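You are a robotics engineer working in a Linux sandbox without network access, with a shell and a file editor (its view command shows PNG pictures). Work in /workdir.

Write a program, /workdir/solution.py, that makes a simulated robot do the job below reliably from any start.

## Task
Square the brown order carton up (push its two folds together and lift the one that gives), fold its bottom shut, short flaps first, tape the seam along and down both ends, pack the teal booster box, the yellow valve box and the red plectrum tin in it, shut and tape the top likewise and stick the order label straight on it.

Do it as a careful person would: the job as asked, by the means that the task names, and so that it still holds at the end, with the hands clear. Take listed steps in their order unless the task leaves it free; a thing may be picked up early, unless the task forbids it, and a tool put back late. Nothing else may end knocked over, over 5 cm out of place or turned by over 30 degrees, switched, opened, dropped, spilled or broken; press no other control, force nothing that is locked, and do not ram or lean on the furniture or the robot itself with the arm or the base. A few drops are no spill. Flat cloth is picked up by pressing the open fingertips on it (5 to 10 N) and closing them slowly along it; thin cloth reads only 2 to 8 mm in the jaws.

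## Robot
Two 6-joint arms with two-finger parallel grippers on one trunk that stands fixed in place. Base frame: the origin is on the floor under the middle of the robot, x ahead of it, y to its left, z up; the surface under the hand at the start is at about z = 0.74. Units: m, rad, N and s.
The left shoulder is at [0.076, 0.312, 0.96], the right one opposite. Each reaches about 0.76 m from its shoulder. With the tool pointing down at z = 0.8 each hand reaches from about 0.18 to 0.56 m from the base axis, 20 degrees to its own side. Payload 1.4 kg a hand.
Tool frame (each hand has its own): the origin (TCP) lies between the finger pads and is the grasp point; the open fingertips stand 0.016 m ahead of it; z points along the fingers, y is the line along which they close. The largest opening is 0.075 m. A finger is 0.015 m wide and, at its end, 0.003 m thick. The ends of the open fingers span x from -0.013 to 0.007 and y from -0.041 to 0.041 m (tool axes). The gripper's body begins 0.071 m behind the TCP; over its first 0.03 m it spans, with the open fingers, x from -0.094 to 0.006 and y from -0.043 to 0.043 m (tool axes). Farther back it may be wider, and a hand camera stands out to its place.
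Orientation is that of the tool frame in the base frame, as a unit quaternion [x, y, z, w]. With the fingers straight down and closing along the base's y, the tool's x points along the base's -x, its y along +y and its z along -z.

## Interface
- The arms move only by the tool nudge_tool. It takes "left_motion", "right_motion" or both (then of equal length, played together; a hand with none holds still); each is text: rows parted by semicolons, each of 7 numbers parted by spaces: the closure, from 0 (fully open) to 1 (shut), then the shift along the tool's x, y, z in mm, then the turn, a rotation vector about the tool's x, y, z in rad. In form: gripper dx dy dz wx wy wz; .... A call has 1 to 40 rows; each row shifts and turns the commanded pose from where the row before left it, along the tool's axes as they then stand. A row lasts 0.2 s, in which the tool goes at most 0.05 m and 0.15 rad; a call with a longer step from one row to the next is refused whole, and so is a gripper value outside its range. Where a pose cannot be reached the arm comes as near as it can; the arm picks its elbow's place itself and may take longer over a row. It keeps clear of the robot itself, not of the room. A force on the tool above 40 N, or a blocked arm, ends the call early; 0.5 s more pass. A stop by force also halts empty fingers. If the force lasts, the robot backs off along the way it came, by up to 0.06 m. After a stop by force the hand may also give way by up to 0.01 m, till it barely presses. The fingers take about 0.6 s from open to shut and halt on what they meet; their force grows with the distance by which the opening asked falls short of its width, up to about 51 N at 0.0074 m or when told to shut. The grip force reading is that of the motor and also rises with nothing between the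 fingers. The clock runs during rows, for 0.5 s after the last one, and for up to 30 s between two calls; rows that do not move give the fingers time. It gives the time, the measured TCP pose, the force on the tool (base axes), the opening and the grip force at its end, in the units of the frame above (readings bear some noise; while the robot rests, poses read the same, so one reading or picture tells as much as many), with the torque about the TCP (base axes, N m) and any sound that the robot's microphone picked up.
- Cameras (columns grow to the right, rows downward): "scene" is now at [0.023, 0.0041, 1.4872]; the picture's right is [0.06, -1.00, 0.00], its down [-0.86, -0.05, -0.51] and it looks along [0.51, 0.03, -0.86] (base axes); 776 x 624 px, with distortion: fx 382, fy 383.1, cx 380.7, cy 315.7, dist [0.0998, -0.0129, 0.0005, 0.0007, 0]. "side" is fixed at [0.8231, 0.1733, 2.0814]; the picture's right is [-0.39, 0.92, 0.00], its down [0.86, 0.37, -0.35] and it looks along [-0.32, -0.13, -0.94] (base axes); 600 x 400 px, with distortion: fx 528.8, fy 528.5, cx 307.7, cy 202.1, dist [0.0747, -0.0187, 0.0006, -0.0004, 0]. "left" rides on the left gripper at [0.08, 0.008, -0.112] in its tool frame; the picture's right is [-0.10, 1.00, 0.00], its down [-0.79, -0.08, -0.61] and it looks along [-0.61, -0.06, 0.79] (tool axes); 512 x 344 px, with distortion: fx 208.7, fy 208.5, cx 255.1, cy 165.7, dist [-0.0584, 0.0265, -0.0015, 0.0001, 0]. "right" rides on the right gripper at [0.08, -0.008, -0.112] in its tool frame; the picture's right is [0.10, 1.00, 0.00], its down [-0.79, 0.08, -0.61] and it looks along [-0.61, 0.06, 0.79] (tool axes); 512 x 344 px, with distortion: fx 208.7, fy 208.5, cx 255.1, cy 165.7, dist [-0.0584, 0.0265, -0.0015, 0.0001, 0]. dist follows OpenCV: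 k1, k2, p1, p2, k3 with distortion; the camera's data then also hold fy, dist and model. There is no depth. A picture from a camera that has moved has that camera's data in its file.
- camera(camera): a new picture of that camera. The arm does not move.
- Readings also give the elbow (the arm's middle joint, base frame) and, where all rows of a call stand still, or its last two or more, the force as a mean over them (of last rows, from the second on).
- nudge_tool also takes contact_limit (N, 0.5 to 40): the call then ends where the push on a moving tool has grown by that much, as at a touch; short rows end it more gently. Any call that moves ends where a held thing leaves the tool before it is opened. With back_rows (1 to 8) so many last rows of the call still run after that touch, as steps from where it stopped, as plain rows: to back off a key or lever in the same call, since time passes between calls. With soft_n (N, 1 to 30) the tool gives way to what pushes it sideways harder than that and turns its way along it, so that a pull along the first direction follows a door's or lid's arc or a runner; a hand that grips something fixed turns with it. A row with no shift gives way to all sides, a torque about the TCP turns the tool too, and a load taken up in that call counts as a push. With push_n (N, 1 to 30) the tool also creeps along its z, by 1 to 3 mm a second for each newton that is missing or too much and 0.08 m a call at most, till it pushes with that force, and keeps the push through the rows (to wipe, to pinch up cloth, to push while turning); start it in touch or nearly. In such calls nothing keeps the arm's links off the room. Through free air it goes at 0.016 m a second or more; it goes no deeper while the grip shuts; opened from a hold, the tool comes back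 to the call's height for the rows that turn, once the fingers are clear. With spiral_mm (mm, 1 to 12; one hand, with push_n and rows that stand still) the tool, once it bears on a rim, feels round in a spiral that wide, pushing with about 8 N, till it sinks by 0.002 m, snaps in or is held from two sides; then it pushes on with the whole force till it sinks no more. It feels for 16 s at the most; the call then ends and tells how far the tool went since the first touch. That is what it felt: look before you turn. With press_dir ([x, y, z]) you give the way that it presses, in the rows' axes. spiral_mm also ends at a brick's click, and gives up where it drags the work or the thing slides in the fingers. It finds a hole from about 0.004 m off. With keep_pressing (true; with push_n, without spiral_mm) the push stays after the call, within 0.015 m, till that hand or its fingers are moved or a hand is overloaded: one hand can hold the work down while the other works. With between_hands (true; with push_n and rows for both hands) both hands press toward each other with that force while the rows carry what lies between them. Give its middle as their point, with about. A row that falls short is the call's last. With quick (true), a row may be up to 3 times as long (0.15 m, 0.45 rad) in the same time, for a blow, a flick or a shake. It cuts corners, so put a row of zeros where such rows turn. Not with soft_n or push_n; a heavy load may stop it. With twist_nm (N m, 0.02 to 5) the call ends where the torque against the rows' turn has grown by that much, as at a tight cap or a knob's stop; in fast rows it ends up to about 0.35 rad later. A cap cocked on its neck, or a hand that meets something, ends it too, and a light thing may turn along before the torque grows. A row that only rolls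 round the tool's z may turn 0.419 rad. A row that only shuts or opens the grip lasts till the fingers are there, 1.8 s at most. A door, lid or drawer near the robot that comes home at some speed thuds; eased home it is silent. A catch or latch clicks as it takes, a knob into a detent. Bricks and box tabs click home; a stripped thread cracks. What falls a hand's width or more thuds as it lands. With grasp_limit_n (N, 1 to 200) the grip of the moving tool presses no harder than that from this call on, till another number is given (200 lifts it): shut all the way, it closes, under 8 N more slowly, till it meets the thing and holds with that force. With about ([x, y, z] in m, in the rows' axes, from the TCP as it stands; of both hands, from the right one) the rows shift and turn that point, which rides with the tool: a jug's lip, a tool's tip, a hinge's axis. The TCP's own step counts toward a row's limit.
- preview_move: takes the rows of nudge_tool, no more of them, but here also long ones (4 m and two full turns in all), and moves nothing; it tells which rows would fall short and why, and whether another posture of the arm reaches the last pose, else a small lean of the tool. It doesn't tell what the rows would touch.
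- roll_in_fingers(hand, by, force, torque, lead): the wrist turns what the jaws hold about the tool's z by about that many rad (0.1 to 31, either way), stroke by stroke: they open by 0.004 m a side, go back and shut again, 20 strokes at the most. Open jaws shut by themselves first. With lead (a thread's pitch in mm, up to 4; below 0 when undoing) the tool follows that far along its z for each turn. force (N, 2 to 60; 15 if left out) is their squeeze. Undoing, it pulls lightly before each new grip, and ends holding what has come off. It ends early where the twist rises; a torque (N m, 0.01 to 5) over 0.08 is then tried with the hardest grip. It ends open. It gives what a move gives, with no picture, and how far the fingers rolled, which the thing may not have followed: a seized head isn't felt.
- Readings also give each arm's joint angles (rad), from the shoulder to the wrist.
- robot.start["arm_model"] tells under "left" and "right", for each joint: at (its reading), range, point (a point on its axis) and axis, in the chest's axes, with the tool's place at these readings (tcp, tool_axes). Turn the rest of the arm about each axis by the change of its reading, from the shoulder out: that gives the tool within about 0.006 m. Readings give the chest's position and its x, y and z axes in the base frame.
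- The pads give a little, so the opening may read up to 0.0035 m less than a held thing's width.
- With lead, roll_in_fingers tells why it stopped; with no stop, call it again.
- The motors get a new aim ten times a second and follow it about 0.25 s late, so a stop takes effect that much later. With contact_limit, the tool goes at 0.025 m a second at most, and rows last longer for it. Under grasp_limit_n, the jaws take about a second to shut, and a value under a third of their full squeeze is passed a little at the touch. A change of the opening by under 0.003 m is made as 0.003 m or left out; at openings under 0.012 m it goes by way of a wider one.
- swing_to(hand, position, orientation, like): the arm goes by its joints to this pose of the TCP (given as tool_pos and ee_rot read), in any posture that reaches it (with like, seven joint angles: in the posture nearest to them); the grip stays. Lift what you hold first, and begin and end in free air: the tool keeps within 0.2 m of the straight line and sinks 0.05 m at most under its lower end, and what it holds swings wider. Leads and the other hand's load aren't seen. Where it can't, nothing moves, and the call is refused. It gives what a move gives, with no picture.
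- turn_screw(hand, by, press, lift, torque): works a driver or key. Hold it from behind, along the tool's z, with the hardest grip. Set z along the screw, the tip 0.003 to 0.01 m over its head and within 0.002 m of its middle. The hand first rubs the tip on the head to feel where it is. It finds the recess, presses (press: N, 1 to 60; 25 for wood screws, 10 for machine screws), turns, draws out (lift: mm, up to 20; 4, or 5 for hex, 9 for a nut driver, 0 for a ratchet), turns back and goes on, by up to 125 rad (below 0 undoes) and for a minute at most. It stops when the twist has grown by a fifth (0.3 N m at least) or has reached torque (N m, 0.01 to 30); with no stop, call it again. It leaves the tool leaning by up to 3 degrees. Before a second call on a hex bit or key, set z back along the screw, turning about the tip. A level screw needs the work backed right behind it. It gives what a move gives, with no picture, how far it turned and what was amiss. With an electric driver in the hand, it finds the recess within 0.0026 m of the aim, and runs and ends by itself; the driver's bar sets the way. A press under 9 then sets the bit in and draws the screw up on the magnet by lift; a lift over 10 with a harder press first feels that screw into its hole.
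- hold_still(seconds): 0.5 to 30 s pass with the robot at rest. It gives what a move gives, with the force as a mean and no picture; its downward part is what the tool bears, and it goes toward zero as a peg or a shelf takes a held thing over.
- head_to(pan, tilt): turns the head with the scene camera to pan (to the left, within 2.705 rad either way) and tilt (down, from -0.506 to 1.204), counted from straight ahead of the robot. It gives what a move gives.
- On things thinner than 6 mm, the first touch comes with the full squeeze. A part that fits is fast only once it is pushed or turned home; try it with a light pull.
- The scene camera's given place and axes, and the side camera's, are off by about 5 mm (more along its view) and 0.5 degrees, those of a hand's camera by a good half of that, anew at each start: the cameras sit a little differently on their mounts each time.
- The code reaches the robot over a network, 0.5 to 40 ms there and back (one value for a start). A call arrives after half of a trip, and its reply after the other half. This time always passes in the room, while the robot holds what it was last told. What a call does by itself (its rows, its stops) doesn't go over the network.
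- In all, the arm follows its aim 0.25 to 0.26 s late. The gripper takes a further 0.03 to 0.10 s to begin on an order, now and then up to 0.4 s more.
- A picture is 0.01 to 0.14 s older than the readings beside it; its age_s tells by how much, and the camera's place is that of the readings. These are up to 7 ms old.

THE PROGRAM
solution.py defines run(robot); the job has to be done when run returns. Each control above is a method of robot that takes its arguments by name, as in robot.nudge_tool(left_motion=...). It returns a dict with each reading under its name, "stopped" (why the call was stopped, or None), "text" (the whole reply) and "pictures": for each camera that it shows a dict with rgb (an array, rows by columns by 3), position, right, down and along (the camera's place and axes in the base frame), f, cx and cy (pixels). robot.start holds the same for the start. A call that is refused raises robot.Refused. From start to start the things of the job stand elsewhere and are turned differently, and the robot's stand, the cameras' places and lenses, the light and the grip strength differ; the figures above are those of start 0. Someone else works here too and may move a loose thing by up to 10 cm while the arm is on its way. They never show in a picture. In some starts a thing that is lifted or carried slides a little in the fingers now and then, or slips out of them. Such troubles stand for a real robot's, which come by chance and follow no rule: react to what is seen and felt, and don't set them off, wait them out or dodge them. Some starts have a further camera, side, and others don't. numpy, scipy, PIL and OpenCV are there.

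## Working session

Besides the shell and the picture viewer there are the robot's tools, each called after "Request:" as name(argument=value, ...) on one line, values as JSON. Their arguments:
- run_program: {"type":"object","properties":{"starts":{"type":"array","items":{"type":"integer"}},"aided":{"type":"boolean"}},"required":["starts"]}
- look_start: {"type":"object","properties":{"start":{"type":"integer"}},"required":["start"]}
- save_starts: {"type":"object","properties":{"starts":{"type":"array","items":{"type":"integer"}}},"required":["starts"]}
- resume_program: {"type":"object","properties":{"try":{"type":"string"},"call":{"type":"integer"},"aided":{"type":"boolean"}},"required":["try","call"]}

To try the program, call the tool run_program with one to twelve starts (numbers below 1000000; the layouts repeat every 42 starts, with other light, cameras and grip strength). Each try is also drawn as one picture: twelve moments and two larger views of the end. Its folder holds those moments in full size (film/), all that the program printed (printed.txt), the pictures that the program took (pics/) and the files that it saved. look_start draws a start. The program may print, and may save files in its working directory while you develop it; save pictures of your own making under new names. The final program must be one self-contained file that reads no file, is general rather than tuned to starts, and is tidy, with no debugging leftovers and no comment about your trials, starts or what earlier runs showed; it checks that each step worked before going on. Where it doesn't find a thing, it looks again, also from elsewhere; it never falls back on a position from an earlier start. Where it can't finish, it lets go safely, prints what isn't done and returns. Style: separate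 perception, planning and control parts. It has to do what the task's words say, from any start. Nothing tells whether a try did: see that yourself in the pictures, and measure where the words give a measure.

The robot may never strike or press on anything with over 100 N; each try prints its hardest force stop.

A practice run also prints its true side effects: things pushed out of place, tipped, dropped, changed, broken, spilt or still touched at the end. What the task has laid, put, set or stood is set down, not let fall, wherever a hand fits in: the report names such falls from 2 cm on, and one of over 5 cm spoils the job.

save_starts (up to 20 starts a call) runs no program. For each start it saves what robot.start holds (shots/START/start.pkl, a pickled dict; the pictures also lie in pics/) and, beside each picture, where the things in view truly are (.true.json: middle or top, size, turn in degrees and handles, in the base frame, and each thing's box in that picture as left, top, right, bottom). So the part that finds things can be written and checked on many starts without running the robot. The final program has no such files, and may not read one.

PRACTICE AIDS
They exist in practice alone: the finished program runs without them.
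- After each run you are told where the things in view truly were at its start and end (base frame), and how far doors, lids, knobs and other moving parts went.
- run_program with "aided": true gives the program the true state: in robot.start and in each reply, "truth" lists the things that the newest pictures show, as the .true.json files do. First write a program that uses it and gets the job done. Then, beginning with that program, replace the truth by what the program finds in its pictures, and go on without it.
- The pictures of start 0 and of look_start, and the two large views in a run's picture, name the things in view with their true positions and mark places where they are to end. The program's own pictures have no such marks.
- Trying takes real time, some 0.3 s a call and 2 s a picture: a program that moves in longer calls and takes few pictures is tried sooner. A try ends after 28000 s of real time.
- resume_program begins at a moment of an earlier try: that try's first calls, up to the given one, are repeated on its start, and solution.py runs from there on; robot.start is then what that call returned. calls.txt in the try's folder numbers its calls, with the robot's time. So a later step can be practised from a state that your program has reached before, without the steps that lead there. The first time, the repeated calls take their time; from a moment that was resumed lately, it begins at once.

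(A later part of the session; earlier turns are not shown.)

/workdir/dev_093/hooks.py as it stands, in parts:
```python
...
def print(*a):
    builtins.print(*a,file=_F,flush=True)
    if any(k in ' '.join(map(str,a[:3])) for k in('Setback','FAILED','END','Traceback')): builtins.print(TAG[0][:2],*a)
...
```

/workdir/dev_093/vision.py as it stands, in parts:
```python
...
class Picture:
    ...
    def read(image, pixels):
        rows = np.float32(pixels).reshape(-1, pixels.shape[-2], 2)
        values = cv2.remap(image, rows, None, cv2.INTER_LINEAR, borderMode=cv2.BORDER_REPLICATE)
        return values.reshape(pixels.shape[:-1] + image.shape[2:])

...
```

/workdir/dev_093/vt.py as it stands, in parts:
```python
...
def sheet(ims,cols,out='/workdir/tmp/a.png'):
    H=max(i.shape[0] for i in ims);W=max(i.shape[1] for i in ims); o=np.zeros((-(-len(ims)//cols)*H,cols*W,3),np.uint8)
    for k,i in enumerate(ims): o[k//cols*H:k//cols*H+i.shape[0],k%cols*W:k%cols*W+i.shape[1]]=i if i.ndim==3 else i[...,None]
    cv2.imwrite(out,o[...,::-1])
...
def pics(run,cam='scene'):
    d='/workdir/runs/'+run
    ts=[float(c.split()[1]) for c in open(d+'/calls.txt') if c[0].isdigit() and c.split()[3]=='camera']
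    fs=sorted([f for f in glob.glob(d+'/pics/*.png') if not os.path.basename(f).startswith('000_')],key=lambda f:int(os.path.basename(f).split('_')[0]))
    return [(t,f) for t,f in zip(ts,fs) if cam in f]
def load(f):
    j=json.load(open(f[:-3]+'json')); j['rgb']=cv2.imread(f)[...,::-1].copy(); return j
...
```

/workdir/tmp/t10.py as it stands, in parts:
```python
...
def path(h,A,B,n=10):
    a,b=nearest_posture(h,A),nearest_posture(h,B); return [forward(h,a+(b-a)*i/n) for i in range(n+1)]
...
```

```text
truly, at the start (base frame, m): brown order carton middle [0.36, 0.031, 0.742], turned -100.0 degrees; teal booster box middle [0.353, 0.25, 0.765], turned -90.0 degrees; brown order carton inside top [0.316, 0.038, 0.818], turned -100.0 degrees; yellow valve box middle [0.436, 0.25, 0.764], turned -90.0 degrees; red plectrum tin middle [0.518, 0.25, 0.755], turned -90.0 degrees; order label middle [0.625, -0.191, 0.815], turned -72.0 degrees; order tray middle [0.435, 0.25, 0.746], turned -90.0 degrees; brown order carton left bottom flap middle [0.282, 0.079, 0.748], turned to 0.0 degrees (shut 90.0, open 0.0); red tape gun middle [0.46, -0.369, 0.769], turned -2.0 degrees; brown order carton left wall middle [0.366, 0.065, 0.748], turned to 2.0 degrees (shut 90.0, open 0.0); brown order carton front bottom flap middle [0.273, 0.046, 0.742], turned to 0.0 degrees (shut 90.0, open 0.0); cress seedling middle [0.2, -0.72, 0.913], turned 80.0 degrees; brown order carton left top flap middle [0.45, 0.051, 0.748], turned to 0.0 degrees (shut 90.0, open 0.0); brown order carton front top flap middle [0.448, 0.016, 0.742], turned to 0.0 degrees (shut 90.0, open 0.0); brown order carton right wall middle [0.329, -0.152, 0.744], turned to 2.0 degrees (shut 90.0, open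 0.0); brown order carton right top flap middle [0.413, -0.166, 0.744], turned to -0.0 degrees (shut 90.0, open 0.0)
truly, at the end (base frame, m): brown order carton middle [0.389, -0.071, 0.792], turned 151.0 degrees; teal booster box middle [0.419, 0.041, 0.767], turned -29.0 degrees; brown order carton inside top [0.426, -0.003, 0.748], turned 151.0 degrees; yellow valve box middle [0.366, -0.019, 0.767], turned -25.0 degrees; red plectrum tin middle [0.466, -0.065, 0.758], turned 151.0 degrees; order label middle [0.409, -0.026, 0.845], turned -119.0 degrees; cress seedling middle [0.2, -0.72, 0.913], turned 80.0 degrees; kitchen scale tare button middle [0.494, 0.545, 0.899], slid to -0.0 (shut 0.0, open 0.002); red tape gun middle [0.457, -0.369, 0.769], turned -3.0 degrees; order tray middle [0.435, 0.25, 0.746], turned -90.0 degrees; kitchen scale middle [0.58, 0.6, 0.889], turned -90.0 degrees; moisture meter middle [-0.131, -0.718, 0.873], turned 170.0 degrees; heated propagator warmth selector middle [0.4, -0.821, 0.894], turned to 0.0 degrees (shut 0.0, open 150.0)
truly, parts that move: brown order carton left bottom flap turns from 90 (shut) to 0 (open) degrees: 0 at the start, 0 to 156.2 on the way, 89.7 at the end; brown order carton left wall turns from 90 (shut) to 0 (open) degrees: 2 at the start, 2 to 135 on the way, 88.1 at the end; brown order carton front bottom flap turns from 90 (shut) to 0 (open) degrees: 0 at the start, -1.1 to 90.5 on the way, 90 at the end; brown order carton left top flap turns from 90 (shut) to 0 (open) degrees: 0 at the start, 0 to 153.2 on the way, 91.8 at the end; brown order carton front top flap turns from 90 (shut) to 0 (open) degrees: 0 at the start, -1.2 to 90.4 on the way, 90.3 at the end; brown order carton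 right wall turns from 90 (shut) to 0 (open) degrees: 2 at the start, 2 to 92.1 on the way, 88.1 at the end; brown order carton right top flap turns from 90 (shut) to 0 (open) degrees: -0 at the start, -1.8 to 129.9 on the way, 90 at the end; kitchen scale tare button slides from 0 (shut) to 2 (open) mm: -0 at the start, -0 to -0 on the way, -0 at the end
Setback at 695 s: stopped in row 4 (left hand): the held thing left the tool; the commanded pose is now the measured one.
The carton is packed, taped and labelled.

start 1016: the program ran to its end; ended at 1235 s after 806 calls; force stops 2, the hardest at 40 N; side effects: none; picture: runs/093_start1016/film.png
truly, at the start (base frame, m): brown order carton middle [0.465, 0.09, 0.742], turned -90.0 degrees; teal booster box middle [0.403, 0.35, 0.765], turned -90.0 degrees; brown order carton inside top [0.42, 0.09, 0.818], turned -90.0 degrees; yellow valve box middle [0.486, 0.35, 0.764], turned -90.0 degrees; red plectrum tin middle [0.568, 0.35, 0.755], turned -90.0 degrees; order label middle [0.669, -0.15, 0.815], turned -90.0 degrees; brown order carton back bottom flap middle [0.376, -0.06, 0.751], turned to 0.0 degrees (shut 90.0, open 0.0); brown order carton right bottom flap middle [0.38, -0.095, 0.744], turned to -0.0 degrees (shut 90.0, open 0.0); brown order carton front bottom flap middle [0.376, 0.09, 0.742], turned to 0.0 degrees (shut 90.0, open 0.0); brown order carton back wall middle [0.465, -0.06, 0.751], turned to 178.0 degrees (shut 90.0, open 0.0); brown order carton left bottom flap middle [0.38, 0.125, 0.748], turned to 0.0 degrees (shut 90.0, open 0.0); order tray middle [0.485, 0.35, 0.746], turned -90.0 degrees; brown order carton left wall middle [0.465, 0.125,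 0.748], turned to 2.0 degrees (shut 90.0, open 0.0); brown order carton left top flap middle [0.55, 0.125, 0.748], turned to 0.0 degrees (shut 90.0, open 0.0); brown order carton back top flap middle [0.554, -0.06, 0.751], turned to 0.0 degrees (shut 90.0, open 0.0); brown order carton front top flap middle [0.554, 0.09, 0.742], turned to 0.0 degrees (shut 90.0, open 0.0)
truly, at the end (base frame, m): brown order carton middle [0.478, 0.104, 0.742], turned -94.0 degrees; teal booster box middle [0.403, 0.35, 0.765], turned -90.0 degrees; brown order carton inside top [0.434, 0.107, 0.818], turned -94.0 degrees; yellow valve box middle [0.486, 0.35, 0.764], turned -90.0 degrees; red plectrum tin middle [0.568, 0.35, 0.755], turned -90.0 degrees; order label middle [0.669, -0.15, 0.815], turned -90.0 degrees; cress seedling middle [0.25, -0.62, 0.913], turned 80.0 degrees; moisture meter middle [-0.081, -0.618, 0.873], turned 170.0 degrees; heated propagator warmth selector middle [0.45, -0.721, 0.894], turned to 0.0 degrees (shut 0.0, open 150.0); order tray middle [0.485, 0.35, 0.746], turned -90.0 degrees; kitchen scale tare button middle [0.544, 0.645, 0.899], slid to -0.0 (shut 0.0, open 0.002); red tape gun middle [0.496, -0.3, 0.769], turned 0.0 degrees; heated propagator lamp switch middle [0.53, -0.714, 0.885], turned to -0.0 degrees (shut 0.0, open 48.0); brown order carton left bottom flap middle [0.396, 0.145, 0.748], turned to 0.0 degrees (shut 90.0, open 0.0)
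truly, parts that move: brown order carton back bottom flap turns from 90 (shut) to 0 (open) degrees: 0 at the start, 0 to 0.4 on the way, 0.4 at the end; brown order carton right bottom flap turns from 90 (shut) to 0 (open) degrees: -0 at the start, -0 to -0 on the way, -0 at the end; brown order carton front bottom flap turns from 90 (shut) to 0 (open) degrees: 0 at the start, 0 to 0 on the way, 0 at the end; brown order carton back wall turns from 90 (shut) to 0 (open) degrees: 178 at the start, 178 to 178 on the way, 178 at the end; brown order carton left bottom flap turns from 90 (shut) to 0 (open) degrees: 0 at the start, 0 to 0 on the way, 0 at the end; brown order carton left wall turns from 90 (shut) to 0 (open) degrees: 2 at the start, 2 to 2 on the way, 2 at the end; brown order carton left top flap turns from 90 (shut) to 0 (open) degrees: 0 at the start, 0 to 0 on the way, 0 at the end; brown order carton back top flap turns from 90 (shut) to 0 (open) degrees: 0 at the start, 0 to 0 on the way, 0 at the end
Setback at 51 s: the carton was moved.
Setback at 98 s: the pictures of the left hand do not agree.
Setback at 147 s: the carton was moved.
Setback at 198 s: the carton was moved.
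Setback at 244 s: the carton was moved.
Setback at 294 s: the carton was moved.
Setback at 346 s: the carton was moved.
Setback at 400 s: the carton was moved.
Setback at 446 s: the carton was moved.
Setback at 500 s: the carton was moved.
Setback at 554 s: the carton was moved.
Setback at 605 s: the carton was moved.
Setback at 656 s: the carton was moved.
Setback at 716 s: the carton was moved.
Setback at 762 s: the carton was moved.
Setback at 816 s: the carton was moved.
Setback at 860 s: stopped in row 10 (right hand): the force on the tool passed its limit at 40 N (the readings are from after the stop); the commanded pose is now the measured one.
Setback at 905 s: the hands cannot get to the carton.
Setback at 972 s: the hands cannot get to the carton.
Setback at 1000 s: stopped in row 3 (right hand): the force on the tool passed its limit at 40 N (the readings are from after the stop); the commanded pose is now the measured one.
Setback at 1038 s: the hands cannot get to the carton.
Setback at 1103 s: the hands cannot get to the carton.
Setback at 1144 s: the hands cannot get to the carton.
Setback at 1218 s: the hands cannot get to the carton.
Stopped: the hands cannot get to the carton. Not done: squaring the carton up; standing the carton on end; folding the short flaps of the bottom; folding the long flaps of the bottom; taping the bottom; turning the carton over; packing the teal booster box; packing the yellow valve box; packing the red plectrum tin; folding the short flaps of the top; folding the long flaps of the top; taping the top; putting the tape gun back; sticking the label on.

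start 1017: the program ran to its end; ended at 1145 s after 857 calls; force stops 0; side effects: none; picture: runs/093_start1017/film.png
truly, at the start (base frame, m): brown order carton middle [0.445, 0.025, 0.742], turned -108.0 degrees; teal booster box middle [0.419, 0.323, 0.765], turned -109.0 degrees; brown order carton inside top [0.403, 0.038, 0.818], turned -108.0 degrees; yellow valve box middle [0.498, 0.297, 0.764], turned -109.0 degrees; red plectrum tin middle [0.576, 0.27, 0.755], turned -109.0 degrees; order label middle [0.693, -0.147, 0.815], turned -88.0 degrees; brown order carton back bottom flap middle [0.314, -0.09, 0.751], turned to 0.0 degrees (shut 90.0, open 0.0); brown order carton right bottom flap middle [0.307, -0.125, 0.744], turned to -0.0 degrees (shut 90.0, open 0.0); brown order carton back wall middle [0.399, -0.118, 0.751], turned to 178.0 degrees (shut 90.0, open 0.0); brown order carton front bottom flap middle [0.361, 0.052, 0.742], turned to 0.0 degrees (shut 90.0, open 0.0); brown order carton left bottom flap middle [0.375, 0.084, 0.748], turned to 0.0 degrees (shut 90.0, open 0.0); brown order carton left wall middle [0.456, 0.058, 0.748], turned to 2.0 degrees (shut 90.0, open 0.0); brown order carton back top flap middle [0.483, -0.146, 0.751], turned to 0.0 degrees (shut 90.0, open 0.0); order tray middle [0.497, 0.297, 0.746], turned -109.0 degrees; brown order carton front top flap middle [0.53, -0.003, 0.742], turned to 0.0 degrees (shut 90.0, open 0.0); brown order carton left top flap middle [0.537, 0.032, 0.748], turned to 0.0 degrees (shut 90.0, open 0.0)
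truly, at the end (base frame, m): brown order carton middle [0.417, -0.018, 0.792], turned 171.0 degrees; teal booster box middle [0.407, 0.099, 0.767], turned -10.0 degrees; brown order carton inside top [0.429, 0.058, 0.748], turned 171.0 degrees; yellow valve box middle [0.38, 0.02, 0.767], turned -3.0 degrees; red plectrum tin middle [0.488, 0.012, 0.758], turned 174.0 degrees; order label middle [0.428, 0.029, 0.845], turned -99.0 degrees; cress seedling middle [0.25, -0.67, 0.913], turned 80.0 degrees; kitchen scale tare button middle [0.544, 0.595, 0.899], slid to -0.0 (shut 0.0, open 0.002); red tape gun middle [0.498, -0.338, 0.769], turned 0.0 degrees; order tray middle [0.497, 0.297, 0.746], turned -109.0 degrees; heated propagator warmth selector middle [0.45, -0.771, 0.894], turned to 0.0 degrees (shut 0.0, open 150.0); brown order carton right top flap middle [0.354, 0.072, 0.839], turned to 89.8 degrees (shut 90.0, open 0.0); brown order carton back wall middle [0.435, 0.135, 0.792], turned to 92.5 degrees (shut 90.0, open 0.0); brown order carton back top flap middle [0.429, 0.097, 0.843], turned to 90.1 degrees (shut 90.0, open 0.0); brown order carton right wall middle [0.316, 0.076, 0.792], turned to 87.4 degrees (shut 90.0, open 0.0)
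truly, parts that move: brown order carton back bottom flap turns from 90 (shut) to 0 (open) degrees: 0 at the start, -14.9 to 90.4 on the way, 90 at the end; brown order carton right bottom flap turns from 90 (shut) to 0 (open) degrees: -0 at the start, -0 to 153.1 on the way, 89.7 at the end; brown order carton back wall turns from 90 (shut) to 0 (open) degrees: 178 at the start, 45 to 178 on the way, 92.5 at the end; brown order carton front bottom flap turns from 90 (shut) to 0 (open) degrees: 0 at the start, -0.6 to 90.4 on the way, 90 at the end; brown order carton left bottom flap turns from 90 (shut) to 0 (open) degrees: 0 at the start, 0 to 155.3 on the way, 89.7 at the end; brown order carton left wall turns from 90 (shut) to 0 (open) degrees: 2 at the start, 2 to 135 on the way, 87.4 at the end; brown order carton back top flap turns from 90 (shut) to 0 (open) degrees: 0 at the start, -1.4 to 90.3 on the way, 90.1 at the end; brown order carton front top flap turns from 90 (shut) to 0 (open) degrees: 0 at the start, -1.6 to 90.3 on the way, 90.2 at the end
The carton is packed, taped and labelled.

start 1018: the program ran to its end; ended at 1280 s after 934 calls; force stops 8, the hardest at 45 N; side effects: none; picture: runs/093_start1018/film.png
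truly, at the start (base frame, m): brown order carton middle [0.471, -0.12, 0.742], turned -85.0 degrees; teal booster box middle [0.568, 0.137, 0.765], turned 92.0 degrees; brown order carton inside top [0.427, -0.124, 0.818], turned -85.0 degrees; yellow valve box middle [0.485, 0.134, 0.764], turned 92.0 degrees; red plectrum tin middle [0.403, 0.131, 0.755], turned 92.0 degrees; order label middle [0.732, -0.306, 0.815], turned -68.0 degrees; brown order carton back bottom flap middle [0.396, -0.277, 0.751], turned to 0.0 degrees (shut 90.0, open 0.0); brown order carton front bottom flap middle [0.383, -0.128, 0.742], turned to 0.0 degrees (shut 90.0, open 0.0); brown order carton right bottom flap middle [0.403, -0.312, 0.744], turned to -0.0 degrees (shut 90.0, open 0.0); brown order carton left bottom flap middle [0.384, -0.093, 0.748], turned to 0.0 degrees (shut 90.0, open 0.0); brown order carton back wall middle [0.485, -0.269, 0.751], turned to 178.0 degrees (shut 90.0, open 0.0); brown order carton right wall middle [0.488, -0.305, 0.744], turned to 2.0 degrees (shut 90.0, open 0.0); brown order carton left wall middle [0.468, -0.085, 0.748], turned to 2.0 degrees (shut 90.0, open 0.0); brown order carton back top flap middle [0.573, -0.262, 0.751], turned to 0.0 degrees (shut 90.0, open 0.0); brown order carton front top flap middle [0.56, -0.112, 0.742], turned to 0.0 degrees (shut 90.0, open 0.0); kitchen scale tare button middle [0.594, 0.445, 0.899], slid to -0.0 (shut 0.0, open 0.002)
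truly, at the end (base frame, m): brown order carton middle [0.313, -0.096, 0.792], turned 86.0 degrees; teal booster box middle [0.427, -0.073, 0.767], turned 87.0 degrees; brown order carton inside top [0.389, -0.101, 0.748], turned 86.0 degrees; yellow valve box middle [0.348, -0.068, 0.767], turned 90.0 degrees; red plectrum tin middle [0.356, -0.164, 0.758], turned 88.0 degrees; order label middle [0.732, -0.306, 0.815], turned -68.0 degrees; brown order carton left top flap middle [0.382, -0.209, 0.877], turned to 1.4 degrees (shut 90.0, open 0.0); brown order carton left wall middle [0.382, -0.209, 0.792], turned to 87.4 degrees (shut 90.0, open 0.0); kitchen scale tare button middle [0.594, 0.445, 0.899], slid to -0.0 (shut 0.0, open 0.002); brown order carton front top flap middle [0.313, -0.096, 0.881], turned to 0.8 degrees (shut 90.0, open 0.0); cress seedling middle [0.3, -0.82, 0.913], turned 80.0 degrees; brown order carton left bottom flap middle [0.383, -0.171, 0.745], turned to 89.7 degrees (shut 90.0, open 0.0); red tape gun middle [0.551, -0.473, 0.769], turned -2.0 degrees; brown order carton back top flap middle [0.464, -0.1, 0.881], turned to 3.1 degrees (shut 90.0, open 0.0)
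truly, parts that move: brown order carton back bottom flap turns from 90 (shut) to 0 (open) degrees: 0 at the start, -18.2 to 90.4 on the way, 90 at the end; brown order carton front bottom flap turns from 90 (shut) to 0 (open) degrees: 0 at the start, -0.3 to 90.3 on the way, 90 at the end; brown order carton right bottom flap turns from 90 (shut) to 0 (open) degrees: -0 at the start, -0 to 155.4 on the way, 89.7 at the end; brown order carton left bottom flap turns from 90 (shut) to 0 (open) degrees: 0 at the start, 0 to 151 on the way, 89.7 at the end; brown order carton back wall turns from 90 (shut) to 0 (open) degrees: 178 at the start, 45 to 178 on the way, 92.6 at the end; brown order carton right wall turns from 90 (shut) to 0 (open) degrees: 2 at the start, 2 to 135 on the way, 87.4 at the end; brown order carton left wall turns from 90 (shut) to 0 (open) degrees: 2 at the start, 2 to 135 on the way, 87.4 at the end; brown order carton back top flap turns from 90 (shut) to 0 (open) degrees: 0 at the start, -0.6 to 15.5 on the way, 3.1 at the end
Setback at 749 s: the carton was moved.
Setback at 929 s: the red plectrum tin does not go down.
Setback at 1030 s: stopped in row 11 (right hand): the force on the tool passed its limit at 43 N (the readings are from after the stop); the commanded pose is now the measured one.
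Setback at 1057 s: stopped in row 9 (right hand): the force on the tool passed its limit at 43 N (the readings are from after the stop); the commanded pose is now the measured one.
Setback at 1083 s: stopped in row 9 (right hand): the force on the tool passed its limit at 43 N (the readings are from after the stop); the commanded pose is now the measured one.
Setback at 1119 s: stopped in row 8 (right hand): the force on the tool passed its limit at 45 N (the readings are from after the stop); the commanded pose is now the measured one.
Setback at 1145 s: stopped in row 8 (right hand): the force on the tool passed its limit at 45 N (the readings are from after the stop); the commanded pose is now the measured one.
Setback at 1170 s: stopped in row 7 (right hand): the force on the tool passed its limit at 44 N (the readings are from after the stop); the commanded pose is now the measured one.
Setback at 1217 s: stopped in row 9 (right hand): the force on the tool passed its limit at 44 N (the readings are from after the stop); the commanded pose is now the measured one.
Setback at 1241 s: stopped in row 8 (right hand): the force on the tool passed its limit at 45 N (the readings are from after the stop); the commanded pose is now the measured one.
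Stopped: stopped in row 8 (right hand): the force on the tool passed its limit at 45 N (the readings are from after the stop); the commanded pose is now the measured one. Not done: folding the short flaps of the top; folding the long flaps of the top; taping the top; putting the tape gun back; sticking the label on.

start 1019: the program ran to its end; ended at 1254 s after 927 calls; force stops 0; side effects: none; picture: runs/093_start1019/film.png
truly, at the start (base frame, m): brown order carton middle [0.331, -0.045, 0.742], turned -95.0 degrees; teal booster box middle [0.303, 0.25, 0.765], turned -90.0 degrees; brown order carton inside top [0.287, -0.041, 0.818], turned -95.0 degrees; yellow valve box middle [0.386, 0.25, 0.764], turned -90.0 degrees; red plectrum tin middle [0.468, 0.25, 0.755], turned -90.0 degrees; order label middle [0.527, -0.242, 0.815], turned -105.0 degrees; brown order carton front bottom flap middle [0.242, -0.037, 0.742], turned to 0.0 degrees (shut 90.0, open 0.0); brown order carton left bottom flap middle [0.249, -0.003, 0.748], turned to 0.0 degrees (shut 90.0, open 0.0); brown order carton back bottom flap middle [0.23, -0.187, 0.751], turned to 0.0 degrees (shut 90.0, open 0.0); brown order carton left wall middle [0.334, -0.01, 0.748], turned to 2.0 degrees (shut 90.0, open 0.0); brown order carton back wall middle [0.319, -0.194, 0.751], turned to 178.0 degrees (shut 90.0, open 0.0); order tray middle [0.385, 0.25, 0.746], turned -90.0 degrees; brown order carton left top flap middle [0.419, -0.017, 0.748], turned to 0.0 degrees (shut 90.0, open 0.0); brown order carton front top flap middle [0.42, -0.052, 0.742], turned to 0.0 degrees (shut 90.0, open 0.0); brown order carton back top flap middle [0.407, -0.201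, 0.751], turned to 0.0 degrees (shut 90.0, open 0.0); carton leaflet middle [0.665, 0.16, 0.873], turned -90.0 degrees
truly, at the end (base frame, m): brown order carton middle [0.389, -0.075, 0.792], turned 153.0 degrees; teal booster box middle [0.409, 0.04, 0.768], turned -25.0 degrees; brown order carton inside top [0.423, -0.007, 0.748], turned 153.0 degrees; yellow valve box middle [0.364, -0.027, 0.767], turned -22.0 degrees; red plectrum tin middle [0.466, -0.066, 0.758], turned 155.0 degrees; order label middle [0.406, -0.031, 0.846], turned -118.0 degrees; kitchen scale tare button middle [0.444, 0.545, 0.899], slid to -0.0 (shut 0.0, open 0.002); cress seedling middle [0.15, -0.72, 0.913], turned 80.0 degrees; red tape gun middle [0.395, -0.401, 0.769], turned -1.0 degrees; kitchen scale middle [0.53, 0.6, 0.889], turned -90.0 degrees; order tray middle [0.385, 0.25, 0.746], turned -90.0 degrees; heated propagator warmth selector middle [0.35, -0.821, 0.894], turned to 0.0 degrees (shut 0.0, open 150.0)
truly, parts that move: brown order carton front bottom flap turns from 90 (shut) to 0 (open) degrees: 0 at the start, -0.8 to 90.3 on the way, 90 at the end; brown order carton left bottom flap turns from 90 (shut) to 0 (open) degrees: 0 at the start, 0 to 150.7 on the way, 89.7 at the end; brown order carton back bottom flap turns from 90 (shut) to 0 (open) degrees: 0 at the start, -17 to 90.4 on the way, 90 at the end; brown order carton left wall turns from 90 (shut) to 0 (open) degrees: 2 at the start, 2 to 135 on the way, 87.5 at the end; brown order carton back wall turns from 90 (shut) to 0 (open) degrees: 178 at the start, 45 to 178 on the way, 92.5 at the end; brown order carton left top flap turns from 90 (shut) to 0 (open) degrees: 0 at the start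, 0 to 148 on the way, 89.9 at the end; brown order carton front top flap turns from 90 (shut) to 0 (open) degrees: 0 at the start, -1.5 to 90.3 on the way, 90.2 at the end; brown order carton back top flap turns from 90 (shut) to 0 (open) degrees: 0 at the start, -0.4 to 90.3 on the way, 90.1 at the end
The carton is packed, taped and labelled.

start 1020: the program ran to its end; ended at 1405 s after 1063 calls; force stops 1, the hardest at 40 N; side effects: none; picture: runs/093_start1020/film.png
truly, at the start (base frame, m): brown order carton middle [0.492, 0.115, 0.742], turned -92.0 degrees; teal booster box middle [0.403, 0.35, 0.765], turned -90.0 degrees; brown order carton inside top [0.448, 0.117, 0.818], turned -92.0 degrees; yellow valve box middle [0.486, 0.35, 0.764], turned -90.0 degrees; red plectrum tin middle [0.568, 0.35, 0.755], turned -90.0 degrees; order label middle [0.689, -0.115, 0.815], turned -71.0 degrees; brown order carton back bottom flap middle [0.398, -0.031, 0.751], turned to 0.0 degrees (shut 90.0, open 0.0); brown order carton right bottom flap middle [0.4, -0.067, 0.744], turned to -0.0 degrees (shut 90.0, open 0.0); brown order carton front bottom flap middle [0.403, 0.118, 0.742], turned to 0.0 degrees (shut 90.0, open 0.0); brown order carton left bottom flap middle [0.409, 0.153, 0.748], turned to 0.0 degrees (shut 90.0, open 0.0); brown order carton back wall middle [0.486, -0.035, 0.751], turned to 178.0 degrees (shut 90.0, open 0.0); brown order carton left wall middle [0.493, 0.15, 0.748], turned to 2.0 degrees (shut 90.0, open 0.0); brown order carton back top flap middle [0.575, -0.038, 0.751], turned to 0.0 degrees (shut 90.0, open 0.0); kitchen scale tare button middle [0.544, 0.645, 0.899], slid to -0.0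 (shut 0.0, open 0.002); brown order carton front top flap middle [0.581, 0.111, 0.742], turned to 0.0 degrees (shut 90.0, open 0.0); brown order carton left top flap middle [0.578, 0.147, 0.748], turned to 0.0 degrees (shut 90.0, open 0.0)
truly, at the end (base frame, m): brown order carton middle [0.4, -0.044, 0.792], turned 170.0 degrees; teal booster box middle [0.395, 0.073, 0.767], turned -4.0 degrees; brown order carton inside top [0.414, 0.031, 0.748], turned 170.0 degrees; yellow valve box middle [0.359, 0.0, 0.767], turned -8.0 degrees; red plectrum tin middle [0.472, -0.014, 0.758], turned 170.0 degrees; order label middle [0.417, 0.013, 0.845], turned -98.0 degrees; cress seedling middle [0.25, -0.62, 0.913], turned 80.0 degrees; order tray middle [0.494, 0.349, 0.746], turned -89.0 degrees; kitchen scale tare button middle [0.544, 0.645, 0.899], slid to -0.0 (shut 0.0, open 0.002); red tape gun middle [0.505, -0.265, 0.769], turned 0.0 degrees; heated propagator lamp switch middle [0.53, -0.714, 0.885], turned to -0.0 degrees (shut 0.0, open 48.0); brown order carton back wall middle [0.426, 0.107, 0.792], turned to 90.4 degrees (shut 90.0, open 0.0); brown order carton right top flap middle [0.341, 0.045, 0.839], turned to 90.0 degrees (shut 90.0, open 0.0)
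truly, parts that move: brown order carton back bottom flap turns from 90 (shut) to 0 (open) degrees: 0 at the start, -14.1 to 90.7 on the way, 90 at the end; brown order carton right bottom flap turns from 90 (shut) to 0 (open) degrees: -0 at the start, -0 to 160.2 on the way, 89.9 at the end; brown order carton front bottom flap turns from 90 (shut) to 0 (open) degrees: 0 at the start, -0.6 to 90.8 on the way, 90 at the end; brown order carton left bottom flap turns from 90 (shut) to 0 (open) degrees: 0 at the start, 0 to 163.3 on the way, 89.7 at the end; brown order carton back wall turns from 90 (shut) to 0 (open) degrees: 178 at the start, 45 to 178 on the way, 90.4 at the end; brown order carton left wall turns from 90 (shut) to 0 (open) degrees: 2 at the start, 2 to 135 on the way, 89.6 at the end; brown order carton back top flap turns from 90 (shut) to 0 (open) degrees: 0 at the start, -0.9 to 90.4 on the way, 90.1 at the end; kitchen scale tare button slides from 0 (shut) to 2 (open) mm: -0 at the start, -0 to -0 on the way, -0 at the end
Setback at 160 s: stopped in row 4 (left hand): the force on the tool passed its limit at 40 N (the readings are from after the stop); the commanded pose is now the measured one.
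Setback at 205 s: the fingertip slipped over the fold.
Setback at 1054 s: a long flap is stuck.
The carton is packed, taped and labelled.

start 1021: the program ran to its end; ended at 1245 s after 915 calls; force stops 0; side effects: none; picture: runs/093_start1021/film.png
truly, at the start (base frame, m): brown order carton middle [0.499, 0.017, 0.742], turned -85.0 degrees; teal booster box middle [0.549, 0.253, 0.765], turned 77.0 degrees; brown order carton inside top [0.454, 0.013, 0.818], turned -85.0 degrees; yellow valve box middle [0.468, 0.272, 0.764], turned 77.0 degrees; red plectrum tin middle [0.388, 0.291, 0.755], turned 77.0 degrees; order label middle [0.719, -0.2, 0.815], turned -90.0 degrees; brown order carton back bottom flap middle [0.422, -0.14, 0.751], turned to 0.0 degrees (shut 90.0, open 0.0); brown order carton front bottom flap middle [0.41, 0.01, 0.742], turned to 0.0 degrees (shut 90.0, open 0.0); brown order carton left bottom flap middle [0.411, 0.045, 0.748], turned to 0.0 degrees (shut 90.0, open 0.0); brown order carton back wall middle [0.511, -0.132, 0.751], turned to 178.0 degrees (shut 90.0, open 0.0); brown order carton left wall middle [0.496, 0.052, 0.748], turned to 2.0 degrees (shut 90.0, open 0.0); kitchen scale tare button middle [0.594, 0.595, 0.899], slid to -0.0 (shut 0.0, open 0.002); order tray middle [0.469, 0.272, 0.746], turned 77.0 degrees; brown order carton back top flap middle [0.599, -0.125, 0.751], turned to 0.0 degrees (shut 90.0, open 0.0); brown order carton front top flap middle [0.587, 0.024, 0.742], turned to 0.0 degrees (shut 90.0, open 0.0); brown order carton left top flap middle [0.581, 0.059, 0.748], turned to 0.0 degrees (shut 90.0, open 0.0)
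truly, at the end (base frame, m): brown order carton middle [0.429, -0.065, 0.792], turned 168.0 degrees; teal booster box middle [0.421, 0.049, 0.768], turned 169.0 degrees; brown order carton inside top [0.445, 0.01, 0.748], turned 168.0 degrees; yellow valve box middle [0.391, -0.024, 0.767], turned 172.0 degrees; red plectrum tin middle [0.502, -0.035, 0.758], turned -9.0 degrees; order label middle [0.447, -0.021, 0.845], turned -103.0 degrees; cress seedling middle [0.3, -0.67, 0.913], turned 80.0 degrees; moisture meter middle [-0.031, -0.668, 0.873], turned 170.0 degrees; order tray middle [0.469, 0.272, 0.746], turned 77.0 degrees; kitchen scale tare button middle [0.594, 0.595, 0.899], slid to -0.0 (shut 0.0, open 0.002); red tape gun middle [0.546, -0.353, 0.769], turned -1.0 degrees; heated propagator warmth selector middle [0.5, -0.771, 0.894], turned to 0.0 degrees (shut 0.0, open 150.0)
truly, parts that move: brown order carton back bottom flap turns from 90 (shut) to 0 (open) degrees: 0 at the start, -13.3 to 90.5 on the way, 90 at the end; brown order carton front bottom flap turns from 90 (shut) to 0 (open) degrees: 0 at the start, -0.9 to 90.4 on the way, 90 at the end; brown order carton left bottom flap turns from 90 (shut) to 0 (open) degrees: 0 at the start, 0 to 154.5 on the way, 89.7 at the end; brown order carton back wall turns from 90 (shut) to 0 (open) degrees: 178 at the start, 45 to 178 on the way, 92.6 at the end; brown order carton left wall turns from 90 (shut) to 0 (open) degrees: 2 at the start, 2 to 135 on the way, 87.4 at the end; kitchen scale tare button slides from 0 (shut) to 2 (open) mm: -0 at the start, -0 to -0 on the way, -0 at the end; brown order carton back top flap turns from 90 (shut) to 0 (open) degrees: 0 at the start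, -1.5 to 90.3 on the way, 90.1 at the end; brown order carton front top flap turns from 90 (shut) to 0 (open) degrees: 0 at the start, -1.9 to 90.4 on the way, 90.2 at the end
The carton is packed, taped and labelled.

start 1022: the program ran to its end; ended at 1336 s after 1002 calls; force stops 0; side effects: none; picture: runs/093_start1022/film.png
truly, at the start (base frame, m): brown order carton middle [0.492, 0.042, 0.742], turned -100.0 degrees; teal booster box middle [0.388, 0.261, 0.765], turned -89.0 degrees; brown order carton inside top [0.448, 0.05, 0.818], turned -100.0 degrees; yellow valve box middle [0.471, 0.263, 0.764], turned -89.0 degrees; red plectrum tin middle [0.553, 0.265, 0.755], turned -89.0 degrees; order label middle [0.727, -0.144, 0.815], turned -94.0 degrees; brown order carton back bottom flap middle [0.378, -0.089, 0.751], turned to 0.0 degrees (shut 90.0, open 0.0); brown order carton right bottom flap middle [0.375, -0.125, 0.744], turned to -0.0 degrees (shut 90.0, open 0.0); brown order carton front bottom flap middle [0.404, 0.058, 0.742], turned to 0.0 degrees (shut 90.0, open 0.0); brown order carton left bottom flap middle [0.415, 0.092, 0.748], turned to 0.0 degrees (shut 90.0, open 0.0); brown order carton back wall middle [0.465, -0.105, 0.751], turned to 178.0 degrees (shut 90.0, open 0.0); order tray middle [0.47, 0.263, 0.746], turned -89.0 degrees; brown order carton left wall middle [0.498, 0.077, 0.748], turned to 2.0 degrees (shut 90.0, open 0.0); brown order carton back top flap middle [0.552, -0.121, 0.751], turned to 0.0 degrees (shut 90.0, open 0.0); brown order carton front top flap middle [0.579, 0.026, 0.742], turned to 0.0 degrees (shut 90.0, open 0.0); brown order carton left top flap middle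 [0.582, 0.061, 0.748], turned to 0.0 degrees (shut 90.0, open 0.0)
truly, at the end (base frame, m): brown order carton middle [0.432, -0.122, 0.792], turned -177.0 degrees; teal booster box middle [0.393, -0.01, 0.768], turned 3.0 degrees; brown order carton inside top [0.427, -0.045, 0.748], turned -177.0 degrees; yellow valve box middle [0.377, -0.091, 0.767], turned 7.0 degrees; red plectrum tin middle [0.494, -0.074, 0.758], turned -173.0 degrees; order label middle [0.427, -0.079, 0.845], turned -88.0 degrees; cress seedling middle [0.3, -0.67, 0.913], turned 80.0 degrees; moisture meter middle [-0.031, -0.668, 0.873], turned 170.0 degrees; order tray middle [0.47, 0.263, 0.746], turned -89.0 degrees; kitchen scale tare button middle [0.594, 0.595, 0.899], slid to -0.0 (shut 0.0, open 0.002); red tape gun middle [0.55, -0.347, 0.769], turned 2.0 degrees; heated propagator warmth selector middle [0.5, -0.771, 0.894], turned to 0.0 degrees (shut 0.0, open 150.0); brown order carton front top flap middle [0.429, -0.084, 0.843], turned to 90.2 degrees (shut 90.0, open 0.0); brown order carton right top flap middle [0.35, -0.048, 0.839], turned to 89.9 degrees (shut 90.0, open 0.0)
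truly, parts that move: brown order carton back bottom flap turns from 90 (shut) to 0 (open) degrees: 0 at the start, -13.4 to 90.5 on the way, 90 at the end; brown order carton right bottom flap turns from 90 (shut) to 0 (open) degrees: -0 at the start, -0 to 158.8 on the way, 89.7 at the end; brown order carton front bottom flap turns from 90 (shut) to 0 (open) degrees: 0 at the start, -1.5 to 90.4 on the way, 90 at the end; brown order carton left bottom flap turns from 90 (shut) to 0 (open) degrees: 0 at the start, 0 to 158 on the way, 89.7 at the end; brown order carton back wall turns from 90 (shut) to 0 (open) degrees: 178 at the start, 45 to 178 on the way, 92.5 at the end; brown order carton left wall turns from 90 (shut) to 0 (open) degrees: 2 at the start, 2 to 135 on the way, 87.4 at the end; brown order carton back top flap turns from 90 (shut) to 0 (open) degrees: 0 at the start, -0.1 to 90.3 on the way, 90.1 at the end; brown order carton front top flap turns from 90 (shut) to 0 (open) degrees: 0 at the start, -2.4 to 90.4 on the way, 90.2 at the end
Setback at 950 s: a long flap is stuck.
Setback at 989 s: a long flap is stuck.
The carton is packed, taped and labelled.

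start 1023: the program ran to its end; ended at 1213 s after 891 calls; force stops 0; side effects: none; picture: runs/093_start1023/film.png
truly, at the start (base frame, m): brown order carton middle [0.479, 0.016, 0.742], turned -90.0 degrees; teal booster box middle [0.37, 0.268, 0.765], turned -100.0 degrees; brown order carton inside top [0.434, 0.016, 0.818], turned -90.0 degrees; yellow valve box middle [0.452, 0.254, 0.764], turned -100.0 degrees; red plectrum tin middle [0.533, 0.24, 0.755], turned -100.0 degrees; order label middle [0.677, -0.126, 0.815], turned -115.0 degrees; brown order carton back bottom flap middle [0.389, -0.134, 0.751], turned to 0.0 degrees (shut 90.0, open 0.0); brown order carton front bottom flap middle [0.39, 0.016, 0.742], turned to 0.0 degrees (shut 90.0, open 0.0); brown order carton left bottom flap middle [0.394, 0.051, 0.748], turned to 0.0 degrees (shut 90.0, open 0.0); brown order carton right bottom flap middle [0.393, -0.169, 0.744], turned to -0.0 degrees (shut 90.0, open 0.0); brown order carton back wall middle [0.478, -0.134, 0.751], turned to 178.0 degrees (shut 90.0, open 0.0); brown order carton left wall middle [0.479, 0.051, 0.748], turned to 2.0 degrees (shut 90.0, open 0.0); kitchen scale tare button middle [0.544, 0.595, 0.899], slid to -0.0 (shut 0.0, open 0.002); brown order carton back top flap middle [0.567, -0.135, 0.751], turned to 0.0 degrees (shut 90.0, open 0.0); brown order carton front top flap middle [0.568, 0.015, 0.742], turned to 0.0 degrees (shut 90.0, open 0.0); brown order carton left top flap middle [0.564, 0.051, 0.748], turned to 0.0 degrees (shut 90.0, open 0.0)
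truly, at the end (base frame, m): brown order carton middle [0.368, -0.092, 0.792], turned 176.0 degrees; teal booster box middle [0.349, 0.026, 0.767], turned 0.0 degrees; brown order carton inside top [0.373, -0.015, 0.748], turned 176.0 degrees; yellow valve box middle [0.319, -0.057, 0.767], turned 1.0 degrees; red plectrum tin middle [0.436, -0.054, 0.758], turned 178.0 degrees; order label middle [0.371, -0.051, 0.845], turned -94.0 degrees; cress seedling middle [0.25, -0.67, 0.913], turned 80.0 degrees; moisture meter middle [-0.081, -0.668, 0.873], turned 170.0 degrees; kitchen scale tare button middle [0.544, 0.595, 0.899], slid to -0.0 (shut 0.0, open 0.002); order tray middle [0.451, 0.254, 0.746], turned -100.0 degrees; red tape gun middle [0.499, -0.317, 0.769], turned -1.0 degrees; heated propagator warmth selector middle [0.45, -0.771, 0.894], turned to 0.0 degrees (shut 0.0, open 150.0)
truly, parts that move: brown order carton back bottom flap turns from 90 (shut) to 0 (open) degrees: 0 at the start, -12.2 to 90.3 on the way, 90 at the end; brown order carton front bottom flap turns from 90 (shut) to 0 (open) degrees: 0 at the start, -0.6 to 90.3 on the way, 90 at the end; brown order carton left bottom flap turns from 90 (shut) to 0 (open) degrees: 0 at the start, 0 to 150.2 on the way, 89.7 at the end; brown order carton right bottom flap turns from 90 (shut) to 0 (open) degrees: -0 at the start, -0 to 151.1 on the way, 89.7 at the end; brown order carton back wall turns from 90 (shut) to 0 (open) degrees: 178 at the start, 45 to 178 on the way, 92.6 at the end; brown order carton left wall turns from 90 (shut) to 0 (open) degrees: 2 at the start, 2 to 135 on the way, 87.4 at the end; kitchen scale tare button slides from 0 (shut) to 2 (open) mm: -0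 at the start, -0 to -0 on the way, -0 at the end; brown order carton back top flap turns from 90 (shut) to 0 (open) degrees: 0 at the start, -1.8 to 90.3 on the way, 90.1 at the end
The carton is packed, taped and labelled.
```

```bash
cd /workdir && cat > tmp/t41.py <<'E'
exec(open('/workdir/dev/vt.py').read())
P=pics('093_start1016'); print([(round(t),os.path.basename(f)) for t,f in P[:12]])
ims=[load(f)['rgb'] for t,f in P[:4]]
sheet(ims,2)
E
python3 tmp/t41.py; grep -n "def tube" -A14 dev/eyes.py; grep -n "def find_tube" -A50 dev/vision.py
```

```text
[(5, '005_scene.png'), (6, '006_scene.png'), (8, '007_scene.png'), (8, '008_scene.png'), (9, '009_scene.png'), (10, '010_scene.png'), (12, '011_scene.png'), (13, '012_scene.png'), (51, '045_scene.png'), (60, '055_scene.png'), (98, '088_scene.png'), (109, '098_scene.png')]
82:    def tube(self):
83-        """The lying carton's pose, and the angle that it is opened to."""
84-        found = self._carton(find_tube, -90)
85-        return found.pose, found.angles
86-
87-    def carton(self, level, yaw):
88-        """The standing carton's pose, and the angles of its upper flaps."""
89-        found = self._carton(lambda picture, yaws: find_carton(picture, level, yaws), yaw)
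90-        return found.pose, {'ends': dict(zip(HANDS, found.angles[:2])), 'flanks': dict(zip(HANDS, found.angles[2:]))}
91-
92-    def carton_stands(self):
93-        picture, yaws = self.look(), (-138, -41, 8)
94-        return find_carton(picture, BOTTOM_UP, yaws, [OPEN]).evidence > find_tube(picture, yaws).evidence
95-
96-    def overturning_carton(self, yaw):
375:def find_tube(picture, yaws):
376-    """The carton flat or lying as a tube, with the angle that it is opened to."""
377-    likeness = card_likeness(picture)
378-    return best_sighting(fit_carton(picture, lying_tube, search_carton(picture, likeness, lying_tube(angle), yaws), angle, doubt)
379-                         for angle, doubt in [(2, 0.5), *[(deg, 5) for deg in (15, 30, 45, 60)], *[(deg, 2.5) for deg in (72, 80, 87, 94, 101)]])
380-
381-
382-def find_carton(picture, level, yaws, stages=STAGES):
383-    """The standing carton, with the angles of its upper flaps."""
384-    likeness, found = card_likeness(picture), []
385-
386-    def fit(flaps, T):
387-        return fit_carton(picture, functools.partial(standing_carton, level, flaps), T, 90, 2)._replace(angles=flaps)
388-
389-    for flaps in stages:
390-        found.append(fit(np.array(flaps), search_carton(picture, likeness, standing_carton(level, flaps), yaws)))
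391-    best = best_sighting(found)
392-    for _ in range(2 * (len(stages) > 1 and tuple(best.angles) != SHUT)):
393-        flaps = best.angles
394-        for k in (3, 2, 1, 0):
395-            options = [np.where(np.arange(4) == k, angle, flaps) for angle in range(-9, 110 if k < 2 else 91, 3)]
396-            flaps = max(options, key=lambda option: picture.judge(standing_carton(level, option).placed(best.pose))[0]
397-                        - 3 * (abs(option[k] - flaps[k]) > 12))
398-        best = fit(flaps, best.pose)
399-    return best
400-
401-
402-def find_carton_on_end(picture, yaws):
403-    """Half turned over, with its taped bottom towards the robot (1) or away from it (-1)."""
404-    found = fit_carton(picture, lambda _: ON_END, search_carton(picture, card_likeness(picture), ON_END, yaws), 90, 1)
405-    taped = taped_part(picture, found.pose, [(along - BOTTOM_UP / 2, 2 * END) for along in (0.01, 0.02, 0.03)], 0.15) > 0.5
406-    return found._replace(angles=1 if taped else -1)
407-
408-
409-def along_the_seam(level):
410-    return [(along, level + BOARD / 2) for along in np.arange(-0.1, 0.101, 0.01)]
411-
412-
413-def taped_part(picture, C, places, contrast):
414-    """Of these places (along the carton, height) on its middle line. Tape is yellower than the card beside it."""
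415-    yellow = picture.sample(picture.soft[..., 2], at(C, [[(x, aside, z) for aside in (-0.055, -0.007, 0.007, 0.055)] for x, z in places]))
416-    note(np.percentile(yellow[:, 1:3].min(1) - yellow[:, [0, 3]].min(1), [10, 50]).round(2))
417-    return np.mean(yellow[:, 1:3].min(1) > yellow[:, [0, 3]].min(1) + contrast)
418-
419-
420-def tape_runs_down(picture, C, level):
421-    """The near end, which is mostly in the shade."""
422-    places = [[(-END, aside, level - down) for aside in (-0.007, 0.007, -0.055, -0.042, 0.042, 0.055)] for down in (0.012, 0.02, 0.028)]
423-    warmth = picture.sample(picture.soft, at(C, places))[..., 1:].sum(2)
424-    note(np.median(warmth[:, :2].mean(1) - warmth[:, 2:].mean(1)))
425-    return np.median(warmth[:, :2].mean(1) - warmth[:, 2:].mean(1)) > 0.08
```

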